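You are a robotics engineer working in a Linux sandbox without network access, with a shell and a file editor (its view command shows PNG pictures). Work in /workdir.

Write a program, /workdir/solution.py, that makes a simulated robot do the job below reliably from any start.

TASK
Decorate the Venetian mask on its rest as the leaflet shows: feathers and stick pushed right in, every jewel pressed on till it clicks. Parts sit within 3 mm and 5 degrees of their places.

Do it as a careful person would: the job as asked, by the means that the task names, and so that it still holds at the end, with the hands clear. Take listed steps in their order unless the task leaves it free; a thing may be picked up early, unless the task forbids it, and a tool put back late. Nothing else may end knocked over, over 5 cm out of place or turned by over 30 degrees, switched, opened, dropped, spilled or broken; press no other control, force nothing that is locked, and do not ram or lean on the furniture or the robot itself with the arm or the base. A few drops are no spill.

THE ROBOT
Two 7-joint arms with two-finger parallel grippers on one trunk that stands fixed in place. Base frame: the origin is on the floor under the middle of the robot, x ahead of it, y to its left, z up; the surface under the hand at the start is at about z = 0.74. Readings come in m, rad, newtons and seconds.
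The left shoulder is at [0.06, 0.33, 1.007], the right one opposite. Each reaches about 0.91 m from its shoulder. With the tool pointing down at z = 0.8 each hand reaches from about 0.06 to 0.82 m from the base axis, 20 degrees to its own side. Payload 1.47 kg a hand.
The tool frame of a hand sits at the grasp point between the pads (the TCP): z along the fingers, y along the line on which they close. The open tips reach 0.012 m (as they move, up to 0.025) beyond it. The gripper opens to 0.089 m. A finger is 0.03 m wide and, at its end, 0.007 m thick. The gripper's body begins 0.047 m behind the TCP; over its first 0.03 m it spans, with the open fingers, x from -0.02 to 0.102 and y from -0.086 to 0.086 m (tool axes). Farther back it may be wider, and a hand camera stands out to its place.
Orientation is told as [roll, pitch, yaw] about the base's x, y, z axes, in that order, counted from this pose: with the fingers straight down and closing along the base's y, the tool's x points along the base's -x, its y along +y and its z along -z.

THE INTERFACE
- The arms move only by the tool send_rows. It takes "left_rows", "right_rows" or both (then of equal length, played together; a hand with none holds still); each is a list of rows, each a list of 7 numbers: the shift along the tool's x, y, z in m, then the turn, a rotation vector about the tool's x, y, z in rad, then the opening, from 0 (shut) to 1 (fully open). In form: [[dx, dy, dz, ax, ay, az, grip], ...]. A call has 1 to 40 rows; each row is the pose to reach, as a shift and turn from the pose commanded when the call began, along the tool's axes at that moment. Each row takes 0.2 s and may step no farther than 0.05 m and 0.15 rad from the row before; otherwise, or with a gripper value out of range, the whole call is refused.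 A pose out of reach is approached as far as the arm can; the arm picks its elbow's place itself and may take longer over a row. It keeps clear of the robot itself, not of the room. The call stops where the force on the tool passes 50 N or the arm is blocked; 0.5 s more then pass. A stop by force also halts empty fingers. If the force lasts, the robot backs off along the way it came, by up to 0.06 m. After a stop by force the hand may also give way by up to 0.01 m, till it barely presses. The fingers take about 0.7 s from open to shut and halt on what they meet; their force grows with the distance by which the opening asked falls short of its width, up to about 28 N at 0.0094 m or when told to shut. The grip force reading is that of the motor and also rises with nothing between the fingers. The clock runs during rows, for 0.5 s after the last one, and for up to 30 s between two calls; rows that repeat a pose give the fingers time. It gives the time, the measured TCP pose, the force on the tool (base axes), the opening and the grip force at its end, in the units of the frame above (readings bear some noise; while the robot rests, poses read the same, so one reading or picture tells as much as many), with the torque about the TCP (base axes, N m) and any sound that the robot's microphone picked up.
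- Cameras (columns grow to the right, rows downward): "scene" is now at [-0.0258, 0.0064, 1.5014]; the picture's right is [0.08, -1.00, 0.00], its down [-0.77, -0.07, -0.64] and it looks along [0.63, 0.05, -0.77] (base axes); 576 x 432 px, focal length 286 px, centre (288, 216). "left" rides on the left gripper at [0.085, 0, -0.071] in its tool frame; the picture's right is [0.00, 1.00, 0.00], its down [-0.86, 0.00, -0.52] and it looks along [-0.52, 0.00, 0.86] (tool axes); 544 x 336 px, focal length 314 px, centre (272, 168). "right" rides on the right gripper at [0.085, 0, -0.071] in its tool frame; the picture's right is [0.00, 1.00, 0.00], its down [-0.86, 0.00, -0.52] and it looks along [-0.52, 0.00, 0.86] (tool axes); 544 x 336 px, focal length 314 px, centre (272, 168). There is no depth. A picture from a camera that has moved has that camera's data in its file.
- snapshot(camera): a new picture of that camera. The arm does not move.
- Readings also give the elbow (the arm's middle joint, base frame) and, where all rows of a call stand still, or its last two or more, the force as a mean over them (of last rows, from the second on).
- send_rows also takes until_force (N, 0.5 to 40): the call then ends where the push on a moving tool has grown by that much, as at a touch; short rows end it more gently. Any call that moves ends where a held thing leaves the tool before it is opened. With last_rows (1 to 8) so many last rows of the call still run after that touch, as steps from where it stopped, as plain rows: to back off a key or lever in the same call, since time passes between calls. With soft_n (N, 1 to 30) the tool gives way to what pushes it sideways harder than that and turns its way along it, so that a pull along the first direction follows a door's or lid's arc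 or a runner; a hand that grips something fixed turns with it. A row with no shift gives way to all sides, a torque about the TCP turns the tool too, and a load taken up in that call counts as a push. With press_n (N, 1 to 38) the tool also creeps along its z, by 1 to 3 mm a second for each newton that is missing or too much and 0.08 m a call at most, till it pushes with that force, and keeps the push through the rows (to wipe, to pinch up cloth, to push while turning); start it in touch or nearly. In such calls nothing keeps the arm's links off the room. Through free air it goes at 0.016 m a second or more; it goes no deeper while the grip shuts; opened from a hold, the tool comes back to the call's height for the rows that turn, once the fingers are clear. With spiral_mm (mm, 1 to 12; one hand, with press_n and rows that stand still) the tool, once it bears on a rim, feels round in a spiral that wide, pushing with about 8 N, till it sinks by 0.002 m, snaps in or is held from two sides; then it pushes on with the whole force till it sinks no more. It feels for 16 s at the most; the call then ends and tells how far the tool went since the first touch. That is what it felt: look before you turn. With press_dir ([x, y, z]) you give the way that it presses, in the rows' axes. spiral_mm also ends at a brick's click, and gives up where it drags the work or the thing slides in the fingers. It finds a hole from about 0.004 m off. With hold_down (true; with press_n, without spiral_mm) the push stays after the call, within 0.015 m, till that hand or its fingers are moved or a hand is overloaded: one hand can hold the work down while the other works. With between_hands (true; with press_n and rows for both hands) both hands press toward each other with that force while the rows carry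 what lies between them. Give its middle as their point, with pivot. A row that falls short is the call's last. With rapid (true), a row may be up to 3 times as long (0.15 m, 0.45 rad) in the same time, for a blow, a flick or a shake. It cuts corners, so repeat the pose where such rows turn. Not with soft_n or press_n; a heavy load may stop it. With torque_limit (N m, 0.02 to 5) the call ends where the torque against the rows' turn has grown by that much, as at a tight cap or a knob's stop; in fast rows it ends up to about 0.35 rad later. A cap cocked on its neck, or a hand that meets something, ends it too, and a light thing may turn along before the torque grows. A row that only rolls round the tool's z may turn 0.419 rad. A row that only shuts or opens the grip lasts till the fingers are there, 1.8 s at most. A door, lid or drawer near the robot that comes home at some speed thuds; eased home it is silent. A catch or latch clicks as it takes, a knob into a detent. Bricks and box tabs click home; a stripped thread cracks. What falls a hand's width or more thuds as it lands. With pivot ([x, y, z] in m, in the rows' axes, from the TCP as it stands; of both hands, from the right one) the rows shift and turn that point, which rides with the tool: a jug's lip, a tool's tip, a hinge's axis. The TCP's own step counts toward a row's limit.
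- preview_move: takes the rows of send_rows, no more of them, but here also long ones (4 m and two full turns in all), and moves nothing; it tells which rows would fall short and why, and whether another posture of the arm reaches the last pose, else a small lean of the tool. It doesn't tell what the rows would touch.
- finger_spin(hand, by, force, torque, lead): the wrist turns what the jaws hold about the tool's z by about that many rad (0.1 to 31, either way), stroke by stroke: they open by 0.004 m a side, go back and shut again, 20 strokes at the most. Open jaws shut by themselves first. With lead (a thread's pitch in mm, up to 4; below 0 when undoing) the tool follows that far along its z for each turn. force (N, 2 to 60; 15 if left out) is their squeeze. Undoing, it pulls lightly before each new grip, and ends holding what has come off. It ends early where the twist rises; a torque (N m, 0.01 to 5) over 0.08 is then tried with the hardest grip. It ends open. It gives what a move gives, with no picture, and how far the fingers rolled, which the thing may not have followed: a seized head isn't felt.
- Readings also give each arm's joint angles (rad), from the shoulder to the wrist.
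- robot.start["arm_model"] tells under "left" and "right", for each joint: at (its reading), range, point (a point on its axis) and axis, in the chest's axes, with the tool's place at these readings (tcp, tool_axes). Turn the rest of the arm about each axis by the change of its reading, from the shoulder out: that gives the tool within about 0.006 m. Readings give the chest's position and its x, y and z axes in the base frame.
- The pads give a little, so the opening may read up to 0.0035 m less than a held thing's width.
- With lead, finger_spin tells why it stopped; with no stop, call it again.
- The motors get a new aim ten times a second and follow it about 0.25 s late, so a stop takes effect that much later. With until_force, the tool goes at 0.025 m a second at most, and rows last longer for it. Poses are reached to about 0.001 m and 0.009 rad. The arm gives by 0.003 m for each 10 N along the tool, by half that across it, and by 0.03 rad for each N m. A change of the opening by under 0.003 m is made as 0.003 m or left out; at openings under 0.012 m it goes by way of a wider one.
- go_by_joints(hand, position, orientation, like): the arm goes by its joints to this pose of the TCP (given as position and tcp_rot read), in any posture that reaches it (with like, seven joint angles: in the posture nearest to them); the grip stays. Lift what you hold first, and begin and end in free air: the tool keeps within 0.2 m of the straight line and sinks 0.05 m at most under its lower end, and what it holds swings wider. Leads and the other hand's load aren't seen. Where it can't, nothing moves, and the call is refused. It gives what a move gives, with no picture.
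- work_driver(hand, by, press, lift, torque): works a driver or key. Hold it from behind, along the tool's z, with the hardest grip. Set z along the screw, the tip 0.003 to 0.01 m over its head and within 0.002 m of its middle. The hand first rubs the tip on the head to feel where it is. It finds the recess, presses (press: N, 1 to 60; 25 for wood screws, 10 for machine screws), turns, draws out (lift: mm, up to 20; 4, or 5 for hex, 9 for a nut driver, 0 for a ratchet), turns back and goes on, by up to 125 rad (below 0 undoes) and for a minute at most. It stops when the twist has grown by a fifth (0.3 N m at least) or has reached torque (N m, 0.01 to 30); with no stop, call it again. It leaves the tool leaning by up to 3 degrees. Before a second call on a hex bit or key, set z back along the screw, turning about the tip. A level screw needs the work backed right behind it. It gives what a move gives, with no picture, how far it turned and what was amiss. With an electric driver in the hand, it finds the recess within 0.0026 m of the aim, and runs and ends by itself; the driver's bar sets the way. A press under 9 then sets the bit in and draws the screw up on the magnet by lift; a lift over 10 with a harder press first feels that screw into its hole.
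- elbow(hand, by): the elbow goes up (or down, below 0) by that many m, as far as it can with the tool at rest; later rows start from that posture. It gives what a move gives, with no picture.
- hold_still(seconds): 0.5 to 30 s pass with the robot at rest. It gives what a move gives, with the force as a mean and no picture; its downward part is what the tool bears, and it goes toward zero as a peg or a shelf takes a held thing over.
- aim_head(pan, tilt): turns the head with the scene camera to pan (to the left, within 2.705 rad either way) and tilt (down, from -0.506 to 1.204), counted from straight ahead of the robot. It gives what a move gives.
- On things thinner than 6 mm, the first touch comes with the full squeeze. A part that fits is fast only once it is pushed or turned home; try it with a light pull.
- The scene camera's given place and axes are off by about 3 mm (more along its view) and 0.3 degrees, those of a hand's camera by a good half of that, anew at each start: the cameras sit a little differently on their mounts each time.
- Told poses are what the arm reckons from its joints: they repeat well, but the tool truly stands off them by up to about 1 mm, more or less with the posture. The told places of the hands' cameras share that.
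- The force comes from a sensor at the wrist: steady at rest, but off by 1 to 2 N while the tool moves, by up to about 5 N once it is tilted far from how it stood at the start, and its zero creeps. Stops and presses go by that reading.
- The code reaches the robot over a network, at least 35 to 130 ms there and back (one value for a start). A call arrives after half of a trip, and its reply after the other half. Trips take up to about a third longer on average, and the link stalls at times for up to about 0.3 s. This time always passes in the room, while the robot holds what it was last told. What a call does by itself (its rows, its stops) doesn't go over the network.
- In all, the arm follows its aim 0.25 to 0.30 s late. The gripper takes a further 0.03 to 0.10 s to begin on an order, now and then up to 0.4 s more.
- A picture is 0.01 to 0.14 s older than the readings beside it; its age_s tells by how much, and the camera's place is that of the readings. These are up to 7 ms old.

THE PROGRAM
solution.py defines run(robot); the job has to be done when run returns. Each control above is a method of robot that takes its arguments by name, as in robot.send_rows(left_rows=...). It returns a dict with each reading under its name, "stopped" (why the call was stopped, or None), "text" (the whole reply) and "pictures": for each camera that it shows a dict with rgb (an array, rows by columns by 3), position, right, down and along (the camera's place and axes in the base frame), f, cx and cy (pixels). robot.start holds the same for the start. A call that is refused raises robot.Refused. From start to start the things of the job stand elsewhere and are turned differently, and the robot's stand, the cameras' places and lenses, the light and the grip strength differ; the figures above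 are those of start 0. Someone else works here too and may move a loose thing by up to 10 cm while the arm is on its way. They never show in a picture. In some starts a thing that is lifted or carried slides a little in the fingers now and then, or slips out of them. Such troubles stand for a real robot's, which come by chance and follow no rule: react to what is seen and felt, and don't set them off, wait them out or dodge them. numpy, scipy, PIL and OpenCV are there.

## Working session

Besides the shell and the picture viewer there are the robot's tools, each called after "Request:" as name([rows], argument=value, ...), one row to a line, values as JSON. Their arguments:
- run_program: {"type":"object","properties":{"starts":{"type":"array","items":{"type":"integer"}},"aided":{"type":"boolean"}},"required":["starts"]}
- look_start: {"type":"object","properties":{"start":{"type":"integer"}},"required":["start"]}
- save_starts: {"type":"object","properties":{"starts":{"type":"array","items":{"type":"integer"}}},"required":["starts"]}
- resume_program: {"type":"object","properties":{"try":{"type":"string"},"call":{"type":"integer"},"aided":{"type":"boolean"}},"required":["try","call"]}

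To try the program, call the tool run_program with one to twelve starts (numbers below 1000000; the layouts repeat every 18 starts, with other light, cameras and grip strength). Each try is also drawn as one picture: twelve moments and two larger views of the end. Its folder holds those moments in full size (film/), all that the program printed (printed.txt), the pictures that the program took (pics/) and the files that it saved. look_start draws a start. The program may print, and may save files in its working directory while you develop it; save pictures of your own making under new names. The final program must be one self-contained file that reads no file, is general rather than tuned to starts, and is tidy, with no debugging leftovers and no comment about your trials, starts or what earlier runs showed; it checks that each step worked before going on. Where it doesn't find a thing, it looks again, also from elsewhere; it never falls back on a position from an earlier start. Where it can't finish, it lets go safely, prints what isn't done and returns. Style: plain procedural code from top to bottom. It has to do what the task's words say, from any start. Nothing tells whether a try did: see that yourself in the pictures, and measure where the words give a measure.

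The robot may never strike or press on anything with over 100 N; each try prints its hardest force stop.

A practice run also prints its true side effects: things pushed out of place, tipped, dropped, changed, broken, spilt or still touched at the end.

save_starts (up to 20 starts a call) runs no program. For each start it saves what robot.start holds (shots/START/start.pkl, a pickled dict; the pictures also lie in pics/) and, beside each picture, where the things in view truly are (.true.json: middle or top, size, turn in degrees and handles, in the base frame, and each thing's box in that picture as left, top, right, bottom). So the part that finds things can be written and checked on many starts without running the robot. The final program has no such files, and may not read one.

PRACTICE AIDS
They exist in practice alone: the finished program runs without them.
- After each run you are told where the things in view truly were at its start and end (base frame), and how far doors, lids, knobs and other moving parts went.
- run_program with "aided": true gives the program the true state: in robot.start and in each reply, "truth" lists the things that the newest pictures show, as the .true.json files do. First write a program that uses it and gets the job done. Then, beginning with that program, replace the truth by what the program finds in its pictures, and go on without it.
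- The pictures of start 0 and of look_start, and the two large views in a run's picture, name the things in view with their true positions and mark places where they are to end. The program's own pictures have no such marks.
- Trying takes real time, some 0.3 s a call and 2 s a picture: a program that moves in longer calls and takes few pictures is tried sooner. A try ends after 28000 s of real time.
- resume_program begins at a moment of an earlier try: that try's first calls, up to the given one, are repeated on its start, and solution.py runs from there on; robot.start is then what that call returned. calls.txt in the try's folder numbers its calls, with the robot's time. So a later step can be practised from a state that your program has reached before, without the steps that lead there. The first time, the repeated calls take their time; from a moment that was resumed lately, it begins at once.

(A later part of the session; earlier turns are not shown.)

```bash
cd /workdir/dev; cat p1_kit.py p2_motion.py
```

```text
"""Decorates the Venetian mask in the leaflet's order: stick and feathers, crown and brows,
frills and petal, then the jewels.

Every part is found by its colour and outline, first in the head camera and then in a hand
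camera. The hand cameras are calibrated on the mask itself. Poses are 4 x 4 matrices in metres.
"""
from contextlib import suppress

import cv2
import numpy as np
from numpy.linalg import inv, norm
from scipy.spatial.transform import Rotation

MM = 0.001
DEG = np.pi / 180
UP = np.array([0.0, 0.0, 1.0])


class Trouble(Exception):
    """A step did not work out."""


class OutOfReach(Trouble):
    """An arm fell short of a pose."""


class NotFound(Trouble):
    """A thing is nowhere in the work area."""


# ---------------------------------------------------------------- geometry

def pose(at=(0, 0, 0), yaw=0.0, pitch=0.0, roll=0.0):
    T = np.eye(4)
    T[:3, :3] = Rotation.from_euler('xyz', [roll, pitch, yaw]).as_matrix()
    T[:3, 3] = at
    return T


def twist(x):
    """The pose for a shift x[:3] and a rotation vector x[3:6]."""
    T = np.eye(4)
    T[:3, :3] = cv2.Rodrigues(np.array(x[3:6], float))[0]
    T[:3, 3] = x[:3]
    return T


def untwist(T):
    return np.r_[T[:3, 3], Rotation.from_matrix(T[:3, :3]).as_rotvec()]


def shifted(T, by):
    T = T.copy()
    T[:3, 3] += by
    return T


def raised(T, by):
    return shifted(T, UP * by)


def apply(T, points):
    return np.asarray(points) @ T[:3, :3].T + T[:3, 3]


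def unit(v):
    return v / (norm(v, axis=-1, keepdims=True) + 1e-12)


def wrap(angle):
    return (angle + np.pi) % (2 * np.pi) - np.pi


def yaw_of(T):
    return np.arctan2(T[1, 0], T[0, 0])


def tilt_of(T):
    return np.arccos(np.clip(T[2, 2], -1, 1))


def ramp(x, zero, one):
    return np.clip((x - zero) / (one - zero), 0, 1)


def outline(text, mirror=False):
    """A polygon from 'x,y' pairs in mm; with mirror, the text gives its left half."""
    points = np.array([pair.split(',') for pair in text.split()], float) * MM
    return np.vstack([points, points[-2:0:-1] * [1, -1]]) if mirror else points


def circle(centre, radius, count=12):
    angle = np.arange(count) * 2 * np.pi / count
    return np.asarray(centre) + radius * np.c_[np.cos(angle), np.sin(angle)]


# ---------------------------------------------------------------- the kit
# The mask's frame lies in the middle of its top face: x toward the feathers, y to the left.

BOARD_Z, TABLE_Z = -26 * MM, -37 * MM
BOARD = outline('-189,-420 151,-420 151,420 -189,420')
CARD = 4 * MM

RIM = """56.6,0 56.6,4 61.6,4 61,14.1 60.3,18.4 57.4,28.2 53.7,36.8 51.7,39.8 46.8,36.5 42.4,43
    47.4,46.4 40.2,54.9 32.4,61.9 30.4,65 29.5,67.3 29.1,71.2 29,86.3 28.1,91.8 25.4,103 22.8,110.4
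    19.3,118.2 12.8,130.1 -3.3,122 -9.6,119.1 -14.7,117.4 -26.6,114 -33.2,111.3 """
FACE = outline(RIM + """-30.7,106.7 -36.2,103.2 -42,98.6 -48,92.4 -51.6,86 -56.8,74.4 -60,63.1
    -60.3,55.8 -57.3,40.4 -56.2,29.7 -56.3,22.2 -57.6,15.6 -59.5,10.7 -62.4,5 -66.2,0""", True)
MASK = outline(RIM + '-45.2,102.8 -53.7,93.5 -61.2,77.4 -65.6,59 -61.4,23.5 -66.3,8.7 -73.8,0', True)
EYE = outline("""-14.3,89.6 -12.5,73.4 -12.5,67.1 -14.1,53.8 -15.3,48 -18.6,38 -22.7,30.7 -25.9,26.7
    -30.6,22.4 -39.1,17.4 -42,26.6 -43,31.8 -43.1,41.6 -41.4,52.3 -38.1,61.8 -32.5,71.7 -29.3,76.1
    -24.4,81.6""")
CROWN = outline("""101.7,0 96.4,4.5 88.1,10.7 83.3,13.9 80.3,15.2 77.7,16 69.6,16.4 73.1,20.9
    75.2,24.6 78.7,33.9 68.5,36.1 65.3,36.1 58.9,34.8 62.4,40.5 63.7,44.1 65.6,51.8 58.2,53.2
    55.2,53.3 45.9,51.1 50.2,59.1 53.7,69.8 46.7,69 43,68 34.8,64.6 27.5,50.2 23.4,42.8 17.9,33.6
    13.9,28.2 9.6,23.1 0.6,14.2 -7.3,7.7 -17.3,0""", True)
PETAL = outline("""68.2,0 57,10 49.3,16.3 45.9,18.5 41.6,20.4 35.5,22.2 31,23 25.7,23.1 19.3,21.8
    15.8,20.5 9.5,17.2 -2.1,9.6 -13.4,0""", True)
BROW = outline("""37.7,125.8 35,124.4 31.9,122.1 29.2,119.3 24.9,113.7 21.6,122.5 19.4,126.5 14,133.6
    12.4,123 11.7,115.1 11.5,91.9 10.1,74.9 7.3,59.2 3.4,46.8 -0.5,38.3 -7,28.4 -14.2,20.7
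    -19.2,15.8 -27.5,9.4 -40,1.4 -38,0.9 -18.2,0.9 -0.1,14.9 4.3,19.2 12.5,28.1 18.4,36.3 24.8,47.4
    32,62.1 40.8,77.2 35.6,76.4 31.8,74.4 41.5,92.8 43,97.2 45.8,108.7 39.9,106.6 37.6,105.4
    32.1,101 35.2,108.7 36.4,113.7""")
FRILL = outline("""-16.9,131.2 -24,124.4 -26,121.6 -28.2,115.5 -31.3,120 -36,124.4 -44.2,128.1
    -46.2,118.2 -46.4,113.5 -45.7,107.4 -50.8,109.4 -54.9,110.1 -61,109.6 -65.1,108.6 -62.4,98.6
    -58.5,91.2 -64.1,89.7 -66.4,88.3 -72.1,83 -65,74.6 -61.1,71.9 -53.2,68 -44.7,77.9 -37.5,85.8
    -30,92.7 -24.1,97 -11.2,104 -10.7,112.4 -11.1,118 -12.3,121.8""")

# A feather's or the stick's frame lies in the end that goes in, with x along it.
QUILL = outline('1.2,4 45,4 45,-4 1.2,-4')
VANE = outline("""44,0 44,1.5 50,4.8 56,7.4 64,10 74,12.4 85,13.9 96,14.5 106,14.3 116,13.3 126,11.2
    134,8.6 140,5.8 143.8,2.9 145.2,0""", True)
FERRULE = outline('0.5,4.5 26,4.5 26,-4.5 0.5,-4.5')
SHAFT = outline('26,4.5 135.5,4.5 135.5,-4.5 26,-4.5')
BALL = circle((145 * MM, 0), np.array([10, 7]) * MM)  # As it looks from over the shaft.

# The tops of the pegs.
PEGS = {name: np.array(top) * MM for name, top in {
    'upper middle': (46.8, 0, 14), 'lower middle': (18.8, 0, 14),
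    'left crown': (36.8, 38, 10), 'right crown': (36.8, -38, 10),
    'left inner brow': (10.8, 42, 10), 'right inner brow': (10.8, -42, 10),
    'left outer brow': (22.8, 91, 10), 'right outer brow': (22.8, -91, 10),
    'left cheek': (-38.2, 98, 10), 'right cheek': (-38.2, -98, 10),
    'left short': (-52.2, 82, 6), 'right short': (-52.2, -82, 6)}.items()}

# The middle of each socket's mouth, with x pointing out of it.
SOCKETS = {
    'purple feather': pose(np.array([58.8, 49.25, -11.1]) * MM, 33.75 * DEG),
    'orange feather': pose(np.array([73.8, 0, -11.1]) * MM, 0),
    'teal feather': pose(np.array([58.8, -49.25, -11.1]) * MM, -33.75 * DEG),
    'stick': pose(np.array([-58.0, -104.7, -11.6]) * MM, -147.9 * DEG)}

# Flat parts, drawn where they belong: colour, outline, pegs, layer, and the grip (x, y, heading,
# width). The grips put one pad along an edge and the other on a point opposite its middle.
FLATS = {
    'crown': ('purple', CROWN, ['upper middle', 'lower middle', 'left crown', 'right crown'], 1,
              (57, 49.5, 62, 53.8)),
    'left brow': ('yellow', BROW, ['left inner brow', 'left outer brow'], 1, (28.6, 105, 89.5, 34)),
    'right brow': ('yellow', BROW * [1, -1], ['right inner brow', 'right outer brow'], 1,
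                   (28.6, -105, -89.5, 34)),
    'left frill': ('pink', FRILL, ['left cheek', 'left short'], 1, (-51.9, 96.3, 46.5, 36.3)),
    'right frill': ('pink', FRILL * [1, -1], ['right cheek', 'right short'], 1,
                    (-51.9, -96.3, -46.5, 36.3)),
    'petal': ('pink', PETAL, ['upper middle', 'lower middle'], 2, (28.3, 0, 180, 46.2))}

# What the cameras look for: layers of (colour, height, thickness, outline, holes).
SHAPES = {'mask': [('white', 0, 0, FACE, [EYE, EYE * [1, -1]])],
          'stick': [('purple', 0, 0, SHAFT, []), ('quill', 1.5 * MM, 3 * MM, FERRULE, []),
                    ('quill', 0, 0, BALL, [])]}
SHAPES.update({name: [(colour, 0, CARD, edge, [circle(PEGS[peg][:2], 2.4 * MM) for peg in pegs])]
               for name, (colour, edge, pegs, _, _) in FLATS.items()})
SHAPES.update({colour + ' feather': [(colour, 0, 0, VANE, []), ('quill', 4 * MM, 8 * MM, QUILL, [])]
               for colour in ('purple', 'orange', 'teal')})

# The jewel for each peg, and the heading at which the fingers have room there.
JEWELS = {'upper middle': ('pearl', 180), 'lower middle': ('red', 180),
          'right crown': ('green', -90), 'left crown': ('green', 90),
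          'right outer brow': ('blue', -120), 'right inner brow': ('blue', -135),
          'left inner brow': ('blue', 135), 'left outer brow': ('blue', 120),
          'right cheek': ('teal', -90), 'left cheek': ('teal', 90)}
# ---------------------------------------------------------------- the arms

DOWN = np.diag([-1.0, 1.0, -1.0, 1.0])
SIDE = {'left': 1, 'right': -1}
OTHER = {'left': 'right', 'right': 'left'}
WIDE = 88.8 * MM
MOUNT = pose((0.085, 0, -0.071), 90 * DEG, 0, -0.5434)
EASY_POSTURE = [0.0, 0.3, 0.5, 1.9, -0.2, 1.1, 0.0]

state = {}
arms = {'left': {}, 'right': {}}


def tip_length(opening):
    """How far the fingertips, which swing on links, reach beyond the TCP."""
    return np.sqrt(0.055 ** 2 - (0.0355 - (WIDE - opening) / 2) ** 2) - 0.030


def tool(tips, heading, lean=0.0, opening=0.0):
    """The tool's pose with its fingertips at a point. The camera looks along the heading,
    and a lean over 0 tips the wrist that way."""
    return pose(tips, heading, lean) @ DOWN @ pose((0, 0, -tip_length(opening)))


def angles(T):
    return Rotation.from_matrix((T @ DOWN)[:3, :3]).as_euler('xyz')


def from_shoulder(hand, point):
    """Level distance and bearing of a point from that arm's shoulder."""
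    dx, dy = point[0] - 0.06, point[1] - 0.33 * SIDE[hand]
    return np.hypot(dx, dy), np.arctan2(dy, dx)


def wrist_room(hand, T):
    """How far the wrist stays from the end of its turn at this pose."""
    return abs(wrap(angles(T)[2] - from_shoulder(hand, T[:3, 3])[1]))


def read(reply):
    state['reply'] = reply
    if any(sound in str(reply.get('heard')) for sound in ('snap', 'click')):
        state['clicked'] = True
    for hand, arm in arms.items():
        roll, pitch, yaw = reply[hand + '_tcp_rot']
        arm['at'] = pose(reply[hand + '_position'] + arm['offset'], yaw, pitch, roll) @ DOWN
        arm['force'] = np.array(reply[hand + '_contact_force'])
        arm['opening'] = reply[hand + '_opening']
        arm['joints'] = np.array(reply[hand + '_joint angles'])


def track_aim(hand, asked, stopped):
    """Rows count from the commanded pose, which is not told. It lies close to the measured pose,
    but for the way by which the arm gives under a load."""
    arm = arms[hand]
    load = max(0.0, norm(arm['force']) - 1)
    slack = 0.3 * MM if stopped else 0.6 * MM + 1.2 * MM * load
    gap = np.clip((asked[:3, 3] - arm['at'][:3, 3]) * (1 if load else 0.7), -slack, slack)
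    turn = untwist(inv(arm['at']) @ asked)[3:]
    turn *= min(0.9, (0.005 + 0.002 * load) / (norm(turn) + 1e-9))
    arm['aim'] = shifted(arm['at'] @ twist(np.r_[0, 0, 0, turn]), gap)


def between(hand, A, B, yaw, step):
    """Poses from A to B, turning the way round that the wrist allows; also the yaw reached."""
    a, b = angles(A), angles(B)
    a[2] = yaw
    b[2] = yaw + wrap(b[2] - yaw)
    way = B[:3, 3] - A[:3, 3]
    middle = from_shoulder(hand, B[:3, 3])[1] + SIDE[hand] * np.pi
    if abs(b[2] - middle) > np.pi + (0.6 if abs(b[2] - a[2]) < 0.3 else 0.15):
        b[2] = middle + wrap(b[2] - middle)
    count = int(max(norm(way) / step, norm(b - a) / min(0.13, 12 * step))) + 1
    shares = np.arange(1, count + 1) / count
    return [pose(A[:3, 3] + way * s, *(a + (b - a) * s)[::-1]) @ DOWN for s in shares], b[2]


def move(hand, *targets, opening=None, step=35 * MM, rest=0, **options):
    """Moves through the targets; tells whether a touch ended the move."""
    arm = arms[hand]
    if opening is not None:
        arm['grip'] = float(np.clip(opening / WIDE, 0, 1))
    poses, yaw = [], arm['yaw']
    for A, B in zip((arm['aim'],) + targets, targets or (arm['aim'],)):
        more, yaw = between(hand, A, B, yaw, step)
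        poses += more
    poses += poses[-1:] * rest
    for first in range(0, len(poses), 40):
        part = poses[first:first + 40]
        rows = [untwist(inv(arm['aim']) @ T).tolist() + [arm['grip']] for T in part]
        reply = state['robot'].send_rows(**{hand + '_rows': rows}, **options)
        read(reply)
        track_aim(hand, part[-1], bool(reply['stopped']) or 'press_n' in options)
        note_yaw(hand)
        if arm['taken'] is not None and ('left the tool' in str(reply['stopped']) or not holds(hand)):
            arm['taken'] = None
            raise Trouble('it slipped out of the fingers')
        if reply['stopped'] and options:
            return True
        if reply['stopped']:
            raise Trouble(reply['stopped'])
        off = untwist(inv(arm['at']) @ part[-1])
        if not options and (norm(off[:3]) > 10 * MM or norm(off[3:]) > 0.06):
            arm['strained'] = True
            raise OutOfReach(f'the {hand} arm fell short')
    return False


def holds(hand):
    return arms[hand]['opening'] > arms[hand]['grip'] * WIDE + 1.5 * MM


def note_yaw(hand):
    """Keeps the tool's yaw unwrapped, going by the last joint."""
    arm = arms[hand]
    about = from_shoulder(hand, arm['at'][:3, 3])[1] + SIDE[hand] * (np.pi + arm['joints'][6])
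    arm['yaw'] = about + wrap(angles(arm['aim'])[2] - about)


def set_grip(hand, opening):
    move(hand, opening=opening, rest=1)


def feel(hand, *targets, force=2.5, step=1.2 * MM):
    """Moves slowly; tells whether something was touched."""
    return move(hand, *targets, step=step, until_force=force)


def approach(hand, T, opening=None):
    """Moves through what should be free air, ready to stop."""
    if move(hand, T, opening=opening, step=5 * MM, rest=1, until_force=5):
        raise Trouble(f'the {hand} hand met something')


def above(T):
    return raised(T, max(0.0, state['safe z'] - T[2, 3]))


def travel(hand, T, opening=None):
    """Goes to a pose at a height that clears the mask, turning well in front of the leaflet."""
    def drawn_back(P):
        beyond = (inv(state['board']) @ P)[0, 3] - 40 * MM
        return shifted(above(P), -state['board'][:3, 0] * max(0.0, beyond))

    park(OTHER[hand])
    state['hand'], now = hand, arms[hand]['aim']
    if now[2, 3] < state['safe z'] - 2 * MM:
        move(hand, above(now), step=12 * MM)
    turns = abs(wrap(angles(T)[2] - angles(now)[2])) > 20 * DEG or wrist_room(hand, T) < 30 * DEG
    move(hand, *[drawn_back(now), drawn_back(T)] * int(turns), above(T), opening=opening, rest=1)
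    if T[2, 3] < state['safe z']:
        approach(hand, T)


def is_wound(hand):
    """Whether an arm's joints have drifted so far that it is inexact or cannot go on."""
    return arms[hand]['strained'] or max(abs(arms[hand]['joints'][[0, 2, 4]])) > 2.1


def park(hand):
    """Takes a hand out of the way, and unwinds its arm there."""
    arm = arms[hand]
    T = tool((0.30, 0.60 * SIDE[hand], 0.98), 110 * DEG * SIDE[hand])
    if norm(arm['at'][:3, 3] - T[:3, 3]) < 0.02:
        return
    with suppress(OutOfReach):
        move(hand, raised(arm['aim'], max(0.0, 0.90 - arm['aim'][2, 3])), T)
    if is_wound(hand):
        read(state['robot'].go_by_joints(hand=hand, position=(T[:3, 3] - arm['offset']).tolist(),
                                         orientation=angles(T).tolist(), like=EASY_POSTURE))
        arm.update(aim=arm['at'], strained=False)
        note_yaw(hand)


def begin(robot):
    state.clear()
    state.update({'robot': robot, 'safe z': 0.86, 'mask': pose((0.5, 0, 0.74 - TABLE_Z)),
                  'mask known': False, 'calibrated': False, 'work': list(SHAPES['mask']),
                  'done': [], 'overviews': {}, 'on peg': None, 'clicked': False,
                  'gains': {camera: np.ones(3) for camera in ('scene', 'left', 'right')}})
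    for arm in arms.values():
        arm.update(offset=np.zeros(3), grip=1.0, mount=MOUNT, taken=None, strained=False)
    read(robot.start)
    for hand, arm in arms.items():
        arm['aim'] = arm['at']
        note_yaw(hand)
```

```bash
cd /workdir/dev; cat p3_vision.py p4_jewelvision.py
```

```text
# ---------------------------------------------------------------- pictures

# Hue and its spread in degrees, and the saturation from which a colour counts.
COLOURS = {'red': (356, 9, 0.5), 'pink': (336, 11, 0.35), 'purple': (272, 22, 0.25),
           'blue': (227, 16, 0.4), 'teal': (183, 17, 0.35), 'green': (135, 22, 0.35),
           'yellow': (48, 9, 0.65), 'orange': (25, 9, 0.68),
           'gold': (41, 12, 0.65), 'quill': (43, 11, 0.62)}


def picture(camera):
    shot = state['robot'].snapshot(camera=camera)['pictures'][camera]
    view = {'camera': camera, 'f': shot['f'], 'middle': np.array([shot['cx'], shot['cy']]) - 0.5,
            'rgb': cv2.GaussianBlur(np.float32(shot['rgb'] * state['gains'][camera]), (0, 0), 0.6),
            'clear': np.ones(shot['rgb'].shape[:2], np.float32)}
    if camera == 'scene':
        view['at'] = pose(shot['position'])
        view['at'][:3, :3] = np.c_[shot['right'], shot['down'], shot['along']]
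        return view
    arm = arms[camera]
    view['tool'] = arm['at']
    view['at'] = arm['at'] @ arm['mount']
    half, tip = arm['opening'] / 2, tip_length(arm['opening'])
    for side in (1, -1):
        for thick, low, high in ((7, 0, 11), (12, 10, 28), (22, 27, 50)):
            cover(view, apply(arm['at'], [(x * MM, side * (half + y * MM), tip - z * MM)
                                          for x in (-16, 16) for y in (0, thick)
                                          for z in (low, high)]))
    return view


def project(view, points):
    seen = apply(inv(view['at']), points)
    return seen[..., :2] / np.maximum(seen[..., 2:], 0.01) * view['f'] + view['middle']


def onto(view, pixels, z):
    """Where the rays through pixels meet a level."""
    flat = (np.asarray(pixels) - view['middle']) / view['f']
    rays = np.insert(flat, 2, 1, axis=-1) @ view['at'][:3, :3].T
    return view['at'][:3, 3] + rays * (z - view['at'][2, 3]) / np.minimum(rays[..., 2:], -0.05)


def sample(image, pixels):
    pixels = np.float32(np.clip(pixels, -9, 999))
    return cv2.remap(image, pixels[..., 0], pixels[..., 1], cv2.INTER_LINEAR)


def cover(view, points, convex=True):
    """Marks what lies behind these points as hidden."""
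    corners = np.int32(np.round(project(view, points)))
    corners = cv2.convexHull(corners) if convex else corners
    cv2.fillPoly(view['clear'], [corners], 0)
    cv2.polylines(view['clear'], [corners], True, 0, 5)


def cover_part(view, shape, T):
    for _, top, thickness, edge, _ in shape:
        for z in (top, top - thickness):
            cover(view, apply(T, np.insert(edge, 2, z, axis=1)), False)


def likeness(view, colour):
    """How well each pixel fits a colour, from 0 to 1."""
    if colour in view:
        return view[colour]
    hue, saturation, value = cv2.split(cv2.cvtColor(view['rgb'], cv2.COLOR_RGB2HSV))
    if colour == 'white':
        bright = np.percentile(value, 80)
        fit = ramp(saturation, 0.28, 0.14) * ramp(value, 0.35 * bright, 0.6 * bright)
    else:
        middle, width, least = COLOURS[colour]
        fit = (ramp(abs((hue - middle + 180) % 360 - 180), 1.4 * width, 0.8 * width)
               * ramp(saturation, least - 0.09, least + 0.09) * ramp(value, 8, 20))
    if colour == 'quill':  # Where it mirrors the lamp, it is pale yellow or white.
        pale = ramp(abs(hue - 54), 14, 10) * ramp(saturation, 0.04, 0.1) + ramp(view['rgb'].min(2), 220, 235)
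        fit = np.maximum(fit, np.minimum(pale, 1) * ramp(value / np.median(value), 1.2, 1.35))
    if colour == 'orange':  # Shadows on the board have the same hue.
        fit *= ramp(value / (cv2.dilate(value * fit, np.ones((25, 25))) + 1), 0.6, 0.75)
    view[colour] = np.float32(fit)
    return view[colour]


def plan_view(view, frame, extent, cell):
    """The pixels at which a level grid round a frame is seen; rows run along y, columns along x."""
    x, y = (np.arange(-int(half / cell), int(half / cell) + 1) * cell for half in extent)
    grid = np.dstack([*np.meshgrid(x, y), np.zeros((len(y), len(x)))])
    return apply(frame, grid), project(view, apply(frame, grid))


# ---------------------------------------------------------------- finding parts by their outlines

def middle_of(shape):
    points = np.vstack([layer[3] for layer in shape])
    middle = (points.min(0) + points.max(0)) / 2
    return np.r_[middle, 0], norm(points - middle, axis=1).max()


def search(view, shape, frame, extent, cell, yaws):
    """Slides and turns a part's outline over a level area; gives the best score and pose."""
    middle, radius = middle_of(shape)
    half = int(radius / cell) + 5
    grid, pixels = plan_view(view, frame, np.add(extent, half * cell), cell)
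    clear = sample(view['clear'], pixels)
    maps = [sample(likeness(view, layer[0]), pixels) * clear + 0.15 * (1 - clear)
            for layer in shape]
    best = -1, frame
    for yaw in yaws:
        place = pose(yaw=yaw) @ pose(-middle)
        stamps = np.zeros((len(maps), 2 * half + 1, 2 * half + 1), np.float32)
        for stamp, (_, _, _, edge, holes) in zip(stamps, shape):
            cv2.fillPoly(stamp, [np.int32(apply(place, np.insert(p, 2, 0, 1))[:, :2] / cell + half + 0.5)
                                 for p in [edge] + holes], 1)
        whole = stamps.max(0)
        ring = cv2.dilate(whole, np.ones((9, 9))) - whole
        scores = sum(cv2.matchTemplate(seen, stamp - 0.7 * ring * stamp.sum() / ring.sum(), cv2.TM_CCORR)
                     for seen, stamp in zip(maps, stamps)) / whole.sum()
        _, score, _, (column, row) = cv2.minMaxLoc(scores)
        if score > best[0]:
            best = score, pose(grid[row + half, column + half], yaw_of(frame)) @ place
    return best


def edge_points(polygon, is_hole):
    """Points along a polygon, and normals that point away from the material."""
    ends = np.roll(polygon, -1, axis=0)
    lengths = np.r_[0, np.cumsum(norm(ends - polygon, axis=1))]
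    steps = np.arange(0.6 * MM, lengths[-1], min(1.5 * MM, lengths[-1] / 24))
    side = np.searchsorted(lengths, steps) - 1
    along = unit(ends - polygon)[side]
    sign = np.sign(cv2.contourArea(np.float32(polygon), True)) * (-1 if is_hole else 1)
    return polygon[side] + along * (steps - lengths[side])[:, None], sign * along[:, ::-1] * [1, -1]


def match_edges(view, shape, T, reach):
    """Looks across a part's outline for its edge. Gives a row for each point in sight: its place
    on the part, the pixel found, the direction across the edge and a weight."""
    rows, sight = [], dict(view, clear=view['clear'].copy())
    across = np.arange(-reach - 2.5, reach + 2.6, 0.5)
    for layer in reversed(shape):
        colour, top, thickness, edge, holes = layer
        for polygon in [edge] + holes:
            points, out = edge_points(polygon, polygon is not edge)
            points, out = np.insert(points, 2, top, axis=1), np.insert(out, 2, 0, axis=1)
            pixels, beside, foot = (project(view, apply(T, points + step))
                                    for step in (0, np.cross(UP, out) * 1e-4, -UP * thickness))
            normals = unit(beside - pixels)[:, ::-1] * [-1, 1]
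            wall = np.sum((foot - pixels) * normals, axis=1)
            line = pixels[:, None] + normals[:, None] * across[:, None]
            like, rgb = sample(likeness(view, colour), line), sample(view['rgb'], line)
            change = norm(rgb[:, :-2] - rgb[:, 2:], axis=2)
            before, here, after = change[:, 3:-5], change[:, 4:-4], change[:, 5:-3]
            strength = (ramp(like[:, :-10] - like[:, 10:] * (wall < 1)[:, None], 0.1, 0.5)
                        * ramp(here, 2, 6) * (here >= before) * (here >= after))
            best = np.arange(len(points)), np.argmax(here * strength, axis=1)
            bend = np.minimum(before[best] - 2 * here[best] + after[best], -1e-3)
            offset = across[5:-5][best[1]] + np.clip((before[best] - after[best]) / bend / 4, -0.5, 0.5)
            # Where the side wall shows, the edge found may be its top or its foot.
            points[:, 2] -= thickness * ((wall > 0) & (offset > wall / 2))
            weight = strength[best] * np.where(wall < 1, 1, 0.4 if reach < 3 else 0.1)
            in_sight = sample(sight['clear'], line[:, abs(across) <= 2]).min(1) > 0.99
            rows.append(np.c_[points, pixels + normals * offset[:, None], normals, weight][in_sight])
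        cover_part(sight, [layer], T)
    return np.vstack(rows)


def misfit(view, T, rows):
    return np.sum((project(view, apply(T, rows[:, :3])) - rows[:, 3:5]) * rows[:, 5:7], axis=1)


def fit_outline(views, shape, T, spread, reaches=(8, 4, 2), mount_spread=None):
    """Refines a part's pose on its edges; spread tells how far off its x, y, z and turns may be.
    With mount_spread the camera's place on the hand is refined too. Gives the pose, and the
    share of the outline in sight that fits."""
    middle = pose(middle_of(shape)[0])
    scale = np.r_[0.3, spread, [] if mount_spread is None else mount_spread]
    cameras = [view['at'] for view in views]

    def place(x):
        if mount_spread is not None:
            for view, camera in zip(views, cameras):
                view['at'] = camera @ twist((x * scale)[7:])
        return T @ middle @ twist((x * scale)[1:7]) @ inv(middle)

    def errors(x):
        P = place(x)
        return np.concatenate([misfit(v, P, rows) for v, rows in zip(views, matches)]) + x[0] * scale[0]

    x = np.zeros(len(scale))
    for reach in reaches:
        P = place(x)
        matches = [match_edges(view, shape, P, reach) for view in views]
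        strength = np.concatenate([rows[:, 7] for rows in matches])
        for width in (reach / 1.5, reach / 3, reach / 4):
            error = errors(x)
            slopes = np.array([errors(x + d) - error for d in np.eye(len(x)) * 0.01]) / 0.01
            weighted = slopes * strength / (1 + (error / width) ** 2) ** 2
            x = x - np.linalg.solve(weighted @ slopes.T + np.eye(len(x)), weighted @ error + x)
    fits = np.sum((abs(errors(x)) < 1.2) * (strength > 0.15))
    return place(x), fits / max(len(strength), 20)


def spread(level, height, tilt, turn):
    return np.array([level * MM, level * MM, height * MM, tilt * DEG, tilt * DEG, turn * DEG])


def balance_white(view, T):
    """Sets a camera's colour gains by the mask's white card."""
    spots = np.array([(x, y, 0) for x in range(-8, 30, 4) for y in range(-60, 61, 4)]) * MM
    pixels = project(view, apply(T, spots))[None]
    white = np.median(sample(view['rgb'], pixels)[sample(view['clear'], pixels) > 0.99], axis=0)
    state['gains'][view['camera']] *= np.clip(white.mean() / white, 0.7, 1.4)


# ---------------------------------------------------------------- what is on the mask

DEPTH = 23 * MM
STICK_SAG = pose((0, 0, -0.6 * MM), pitch=2.9 * DEG)
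FEATHER_SAG = pose((MM, 0, -0.6 * MM), pitch=2 * DEG)


def place_of(name):
    if name in SOCKETS:
        sag = STICK_SAG if name == 'stick' else FEATHER_SAG
        return state['mask'] @ SOCKETS[name] @ sag @ pose((-DEPTH, 0, 0))
    return raised(state['mask'], CARD * FLATS[name][3])


def surfaces():
    """The board, the mask and the flat parts on it, each as the frame of its top and its outline."""
    return ([(raised(state['board'], BOARD_Z), BOARD), (state['mask'], MASK)]
            + [(place_of(name), FLATS[name][1]) for name in FLATS if name in state['done']])


def floor_under(point):
    """The height of what a jewel with its middle at this point lies on."""
    return max([T[2, 3] for T, edge in surfaces() if T[2, 3] < max(point[2], state['board'][2, 3] - CARD)
                and cv2.pointPolygonTest(np.float32(edge), apply(inv(T), point)[:2], False) > 0],
               default=state['board'][2, 3] + TABLE_Z)


def rim(T, edge):
    return apply(T, np.insert(edge_points(edge, False)[0], 2, 0, axis=1))


def rims_of(names):
    return [rim(place_of(name), layer[3]) for name in names for layer in SHAPES[name]]


def outlines():
    """The edges of the surfaces and of the feathers and the stick, as points."""
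    return [rim(T, edge) for T, edge in surfaces()] + rims_of(SOCKETS)


def jewels_on_pegs():
    return [apply(state['mask'], PEGS[peg]) for peg in JEWELS if peg in state['done']]


def plain(view):
    """Where a picture shows none of the parts on the mask that could pass for a jewel's gold."""
    if 'plain' not in view:
        blank = dict(view, clear=np.ones_like(view['clear']))
        for points in rims_of([*SOCKETS, 'left brow', 'right brow']):
            cover(blank, points, False)
        for top in PEGS.values():
            cover(blank, apply(state['mask'], [top - UP * 2 * MM, top - UP * 4 * MM]))
        margin = int(4 * MM * view['f'] / (view['at'][2, 3] - state['mask'][2, 3] - BOARD_Z))
        view['plain'] = cv2.erode(blank['clear'], np.ones((3, 3)), iterations=margin)
    return view['plain']


# ---------------------------------------------------------------- finding jewels
# A jewel's frame lies on its axis, JEWEL_MIDDLE over its base, with z toward the stone.

JEWEL_MIDDLE = 6 * MM
STONES = ('red', 'green', 'blue', 'teal')
CELL = 0.5 * MM
PATCH = np.float32(np.dstack(np.meshgrid(*[np.arange(-30, 31) * CELL] * 2)))
FAN = np.float32(circle((0, 0), 1, 32))
ALONG_FAN = np.moveaxis(PATCH @ FAN.T, 2, 0).copy()


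def jewel_width(colour):
    return (19 if colour == 'red' else 14) * MM


def jewel_rings(colour):
    """The collar, the stone and the hole, each as rings of height and radius."""
    radius = jewel_width(colour) / 2 / MM
    stones = {'red': [(7, 8.5), (13.5, 4.3)],
              'pearl': [(7.8, 6.2), (9.7, 5.9), (11.5, 5), (13, 3.4), (13.9, 1)]}
    solids = [(0.2, radius), (6.8, radius)], stones.get(colour, [(7, 6.1), (12, 3.2)]), [(0.6, 2.1)]
    return [np.array(rings) * MM - [JEWEL_MIDDLE, 0] for rings in solids]


def warmth(rgb):
    return (rgb[..., :2].min(2) - rgb[..., 2]) / (rgb.max(2) + 10)


def background(image, cell=MM):
    """A map without what is no larger than a jewel."""
    bar = np.ones((1, int(21 * MM / cell + 0.5) | 1), np.uint8)
    return np.max([cv2.morphologyEx(image, cv2.MORPH_OPEN, b) for b in (bar, bar.T)], axis=0)


def spot_jewels(view, frame, extent):
    """Small gold, pearly or stone-coloured spots on a level area: place and amount of each colour."""
    grid, pixels = plan_view(view, frame, np.add(extent, 20 * MM), MM)
    clear, rgb = sample(view['clear'], pixels), sample(view['rgb'], pixels)
    distance = norm(np.mgrid[-18:19, -18:19], axis=0)
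    disc, ring = ramp(distance, 10, 5), (distance > 13) & (distance < 18)
    kernel = np.float32(disc / disc.sum() - 2.5 * ring / ring.sum())
    maps = {colour: sample(likeness(view, colour), pixels) for colour in STONES + ('gold',)}
    warm, pale = warmth(rgb), rgb.min(2)
    maps['gold'] = np.maximum(maps['gold'], ramp(warm - background(warm), 0.06, 0.25))
    paler = pale / (cv2.morphologyEx(pale, cv2.MORPH_OPEN, np.ones((21, 21))) + 8)
    maps['pearl'] = (ramp(paler, 1.1, 1.4) * sample(likeness(view, 'white'), pixels)
                     * ramp(cv2.blur(maps['gold'], (21, 21)), 0, 0.02))
    maps['gold'] *= sample(plain(view), pixels)
    maps['pearl'] *= frame[2, 3] < state['mask'][2, 3]
    amounts = {colour: cv2.filter2D(m * clear, -1, kernel) for colour, m in maps.items()}
    total = sum(np.maximum(amount, 0) for amount in amounts.values())
    peaks = (total == cv2.dilate(total, np.ones((21, 21)))) & (total > 0.15)
    peaks &= cv2.erode(clear, np.ones((15, 15)), borderValue=0) > 0.99
    return [(grid[i, j], {colour: amount[i, j] for colour, amount in amounts.items()})
            for i, j in np.argwhere(peaks)]


def jewel_patch(view, point):
    """A small square of the picture round a point, seen straight on."""
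    ray = point - view['at'][:3, 3]
    right = unit(np.cross(view['at'][:3, 1], ray))
    axes = np.array([right, np.cross(unit(ray), right), unit(ray)])
    pixels = project(view, point + PATCH @ axes[:2])
    rgb = sample(view['rgb'], pixels) + 3
    tone = np.dstack([rgb / rgb.sum(2, keepdims=True) / 0.025, np.log(rgb.sum(2)) / 0.2])
    glare = ramp(rgb[..., :2].min(2), 225, 245)
    return {'view': view, 'axes': axes, 'range': norm(ray), 'pixels': pixels, 'tone': tone,
            'clear': sample(view['clear'], pixels) > 0.99, 'plain': sample(plain(view), pixels) * (1 - glare)}


def draw_jewel(patch, colour, T):
    """Where the collar and the stone would show in a patch."""
    middle, axis = patch['axes'] @ (T[:3, 3] - patch['view']['at'][:3, 3]), patch['axes'] @ T[:3, 2]
    shapes = []
    for rings in jewel_rings(colour):
        centres = middle + rings[:, :1] * axis
        reach = centres[:, :2] @ FAN.T + rings[:, 1:] * np.sqrt(1.001 - (FAN @ axis[:2]) ** 2)
        reach = np.float32(reach * patch['range'] / centres[:, 2:]).max(0)
        shapes.append(0.5 - 0.5 * np.tanh((ALONG_FAN - reach[:, None, None]).max(0) / CELL))
    collar, stone, hole = shapes
    if axis[2] < 0:
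        return np.array([collar * (1 - stone), stone, 0 * hole])
    return np.array([collar, stone * (1 - collar), hole * ramp(axis[2], 0, 0.5)])


def label_by_colour(patch, colour):
    """Sorts a patch's pixels into collar, stone and hole; a colour counts for nothing where the
    background has it too."""
    view, pixels, light = patch['view'], patch['pixels'], patch['tone'][..., 3]
    warm = warmth(sample(view['rgb'], pixels))
    floor = np.clip(background(warm, CELL), 0, 0.5)
    gold = ramp((warm - floor) / (0.6 - floor), 0.3, 0.55)
    stone = sample(likeness(view, 'white' if colour == 'pearl' else colour), pixels)
    hole = (ramp(light - np.sum(light * gold) / (gold.sum() + 1), -2.5, -4.5)
            * ramp(cv2.blur(gold, (13, 13)), 0.4, 0.6))
    alike = background(stone, CELL)
    if colour == 'pearl':
        alike = cv2.dilate(alike, np.ones((41, 41)))
    else:  # A facet that mirrors the lamp shows no colour.
        alike = np.maximum(alike, ramp(sample(view['rgb'], pixels).min(2), 170, 200))
    dull = ramp(floor, 0.5, 0.4) * patch['plain']
    patch['labels'] = np.array([np.maximum(gold, hole), stone, hole])
    patch['weights'] = np.array([dull, 1 - alike, dull]) * patch['clear']


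def label_by_example(patch, colour, T):
    """Sorts a patch's pixels by the tones that collar, stone and background have at this pose."""
    shapes = draw_jewel(patch, colour, T)[:2]
    tone = patch['tone'].reshape(-1, 4)
    odds = []
    for shape in (*shapes, 1 - shapes.sum(0)):
        examples = patch['tone'][(shape > 0.7) & patch['clear']]
        examples = examples[::len(examples) // 150 + 1]
        gaps = np.sum(tone ** 2, 1)[:, None] + np.sum(examples ** 2, 1) - 2 * tone @ examples.T
        odds.append(np.sum((1 + abs(gaps) / 4) ** -4, axis=1) / (len(examples) + 10))
    patch['labels'][:2] = (odds / (np.sum(odds, axis=0) + 1e-12))[:2].reshape(shapes.shape)
    patch['weights'][:2] = patch['clear'] * patch['plain'], patch['clear']


def adjust_jewel(patches, colour, T, play, rounds):
    """Moves a jewel's model till it fits the patches' labels; play tells by how much it may move
    level, move in height, tip and turn. Gives the misfit and the pose."""
    def place(x):
        x = x * np.delete(spread(*play), 3)
        return pose(T[:3, 3] + x[:3], x[4]) @ shifted(T, -T[:3, 3]) @ pose(pitch=x[3])

    def errors(x):
        return np.concatenate([((draw_jewel(p, colour, place(x)) - p['labels']) * p['weights']).ravel()
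                               for p in patches]) / 3

    x = np.zeros(5)
    for _ in range(rounds):
        error = errors(x)
        slopes = np.array([errors(x + d) - error for d in np.eye(5) * 0.02]) / 0.02
        x -= np.linalg.solve(slopes @ slopes.T * 0.7 + np.eye(5), slopes @ error + x)
    return np.sum(errors(x) ** 2) + x @ x, place(x)


def labelled_patches(views, colour, point):
    patches = [jewel_patch(view, point) for view in views]
    for patch in patches:
        label_by_colour(patch, colour)
    return patches


def agreement(patch, colour, T):
    """How well a jewel's collar covers the gold in a patch. Where little of it can be told from
    the background, the stone is judged instead, and more strictly. NaN if both are out of sight."""
    window = norm(PATCH, axis=2) < jewel_width(colour) / 2 + 4.5 * MM
    weights = patch['clear'] * patch['plain'], patch['weights'][1]
    for label, shape, weight, power in zip(patch['labels'], draw_jewel(patch, colour, T), weights, (1, 2)):
        seen, drawn = label * weight * window, shape * weight
        if drawn.sum() > 0.5 * shape.sum() + 10:
            return (2 * np.minimum(seen, drawn).sum() / (seen.sum() + drawn.sum())) ** power
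    return np.nan


def refine_jewel(views, colour, T, play):
    """Gives a jewel's pose, and how well it fits in the poorest view."""
    patches = labelled_patches(views, colour, T[:3, 3])
    P = adjust_jewel(patches, colour, T, play, 5)[1]
    for _ in range(2):
        for patch in patches:
            label_by_example(patch, colour, P)
        P = adjust_jewel(patches, colour, T, play, 6)[1]
    shares = [agreement(patch, colour, P) for patch in labelled_patches(views, colour, T[:3, 3])]
    return P, np.nan_to_num(np.fmin.reduce(shares))


def stone_colour(views, point):
    """The stone's colour; a pearl has none, and neither has a stone that is hidden."""
    patches = [jewel_patch(view, point) for view in views]
    areas = {'pearl': 12}
    for colour in STONES:
        maps = [sample(likeness(p['view'], colour), p['pixels']) for p in patches]
        areas[colour] = sum((m - background(m, CELL))[norm(PATCH, axis=2) < 11 * MM].sum() for m in maps)
    return max(areas, key=areas.get)


def is_tipped(J):
    return tilt_of(J) > 20 * DEG


def make_out_jewel(views, point):
    """The colour and pose of the jewel at a point; the colour is None if there is none."""
    colour = stone_colour(views, point)
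    J, share = fit_jewel(views, colour, point)
    if colour == 'pearl' and is_tipped(J):  # With its stone hidden, it may also be the large one.
        large, its_share = fit_jewel(views, 'red', point)
        if its_share > share and is_tipped(large):
            colour, J, share = 'red', large, its_share
    return (colour if share > (0.7 if is_tipped(J) else 0.45) else None), J


def fit_jewel(views, colour, point):
    """Tries the ways in which a jewel can lie; gives its pose and how well it fits."""
    patches = labelled_patches(views, colour, point)
    ways = [(0, 0, 0), (0, 180, 0)] + [(yaw, 115, 15) for yaw in range(0, 360, 45)]
    fits = [(*adjust_jewel(patches, colour, pose(point, yaw * DEG, tilt * DEG), (5, 5, play, 2 * play), 9), play)
            for yaw, tilt, play in ways]
    _, T, play = min(fits, key=lambda fit: fit[0])
    return refine_jewel(views, colour, T, (3, 3, play, 2 * play))
```

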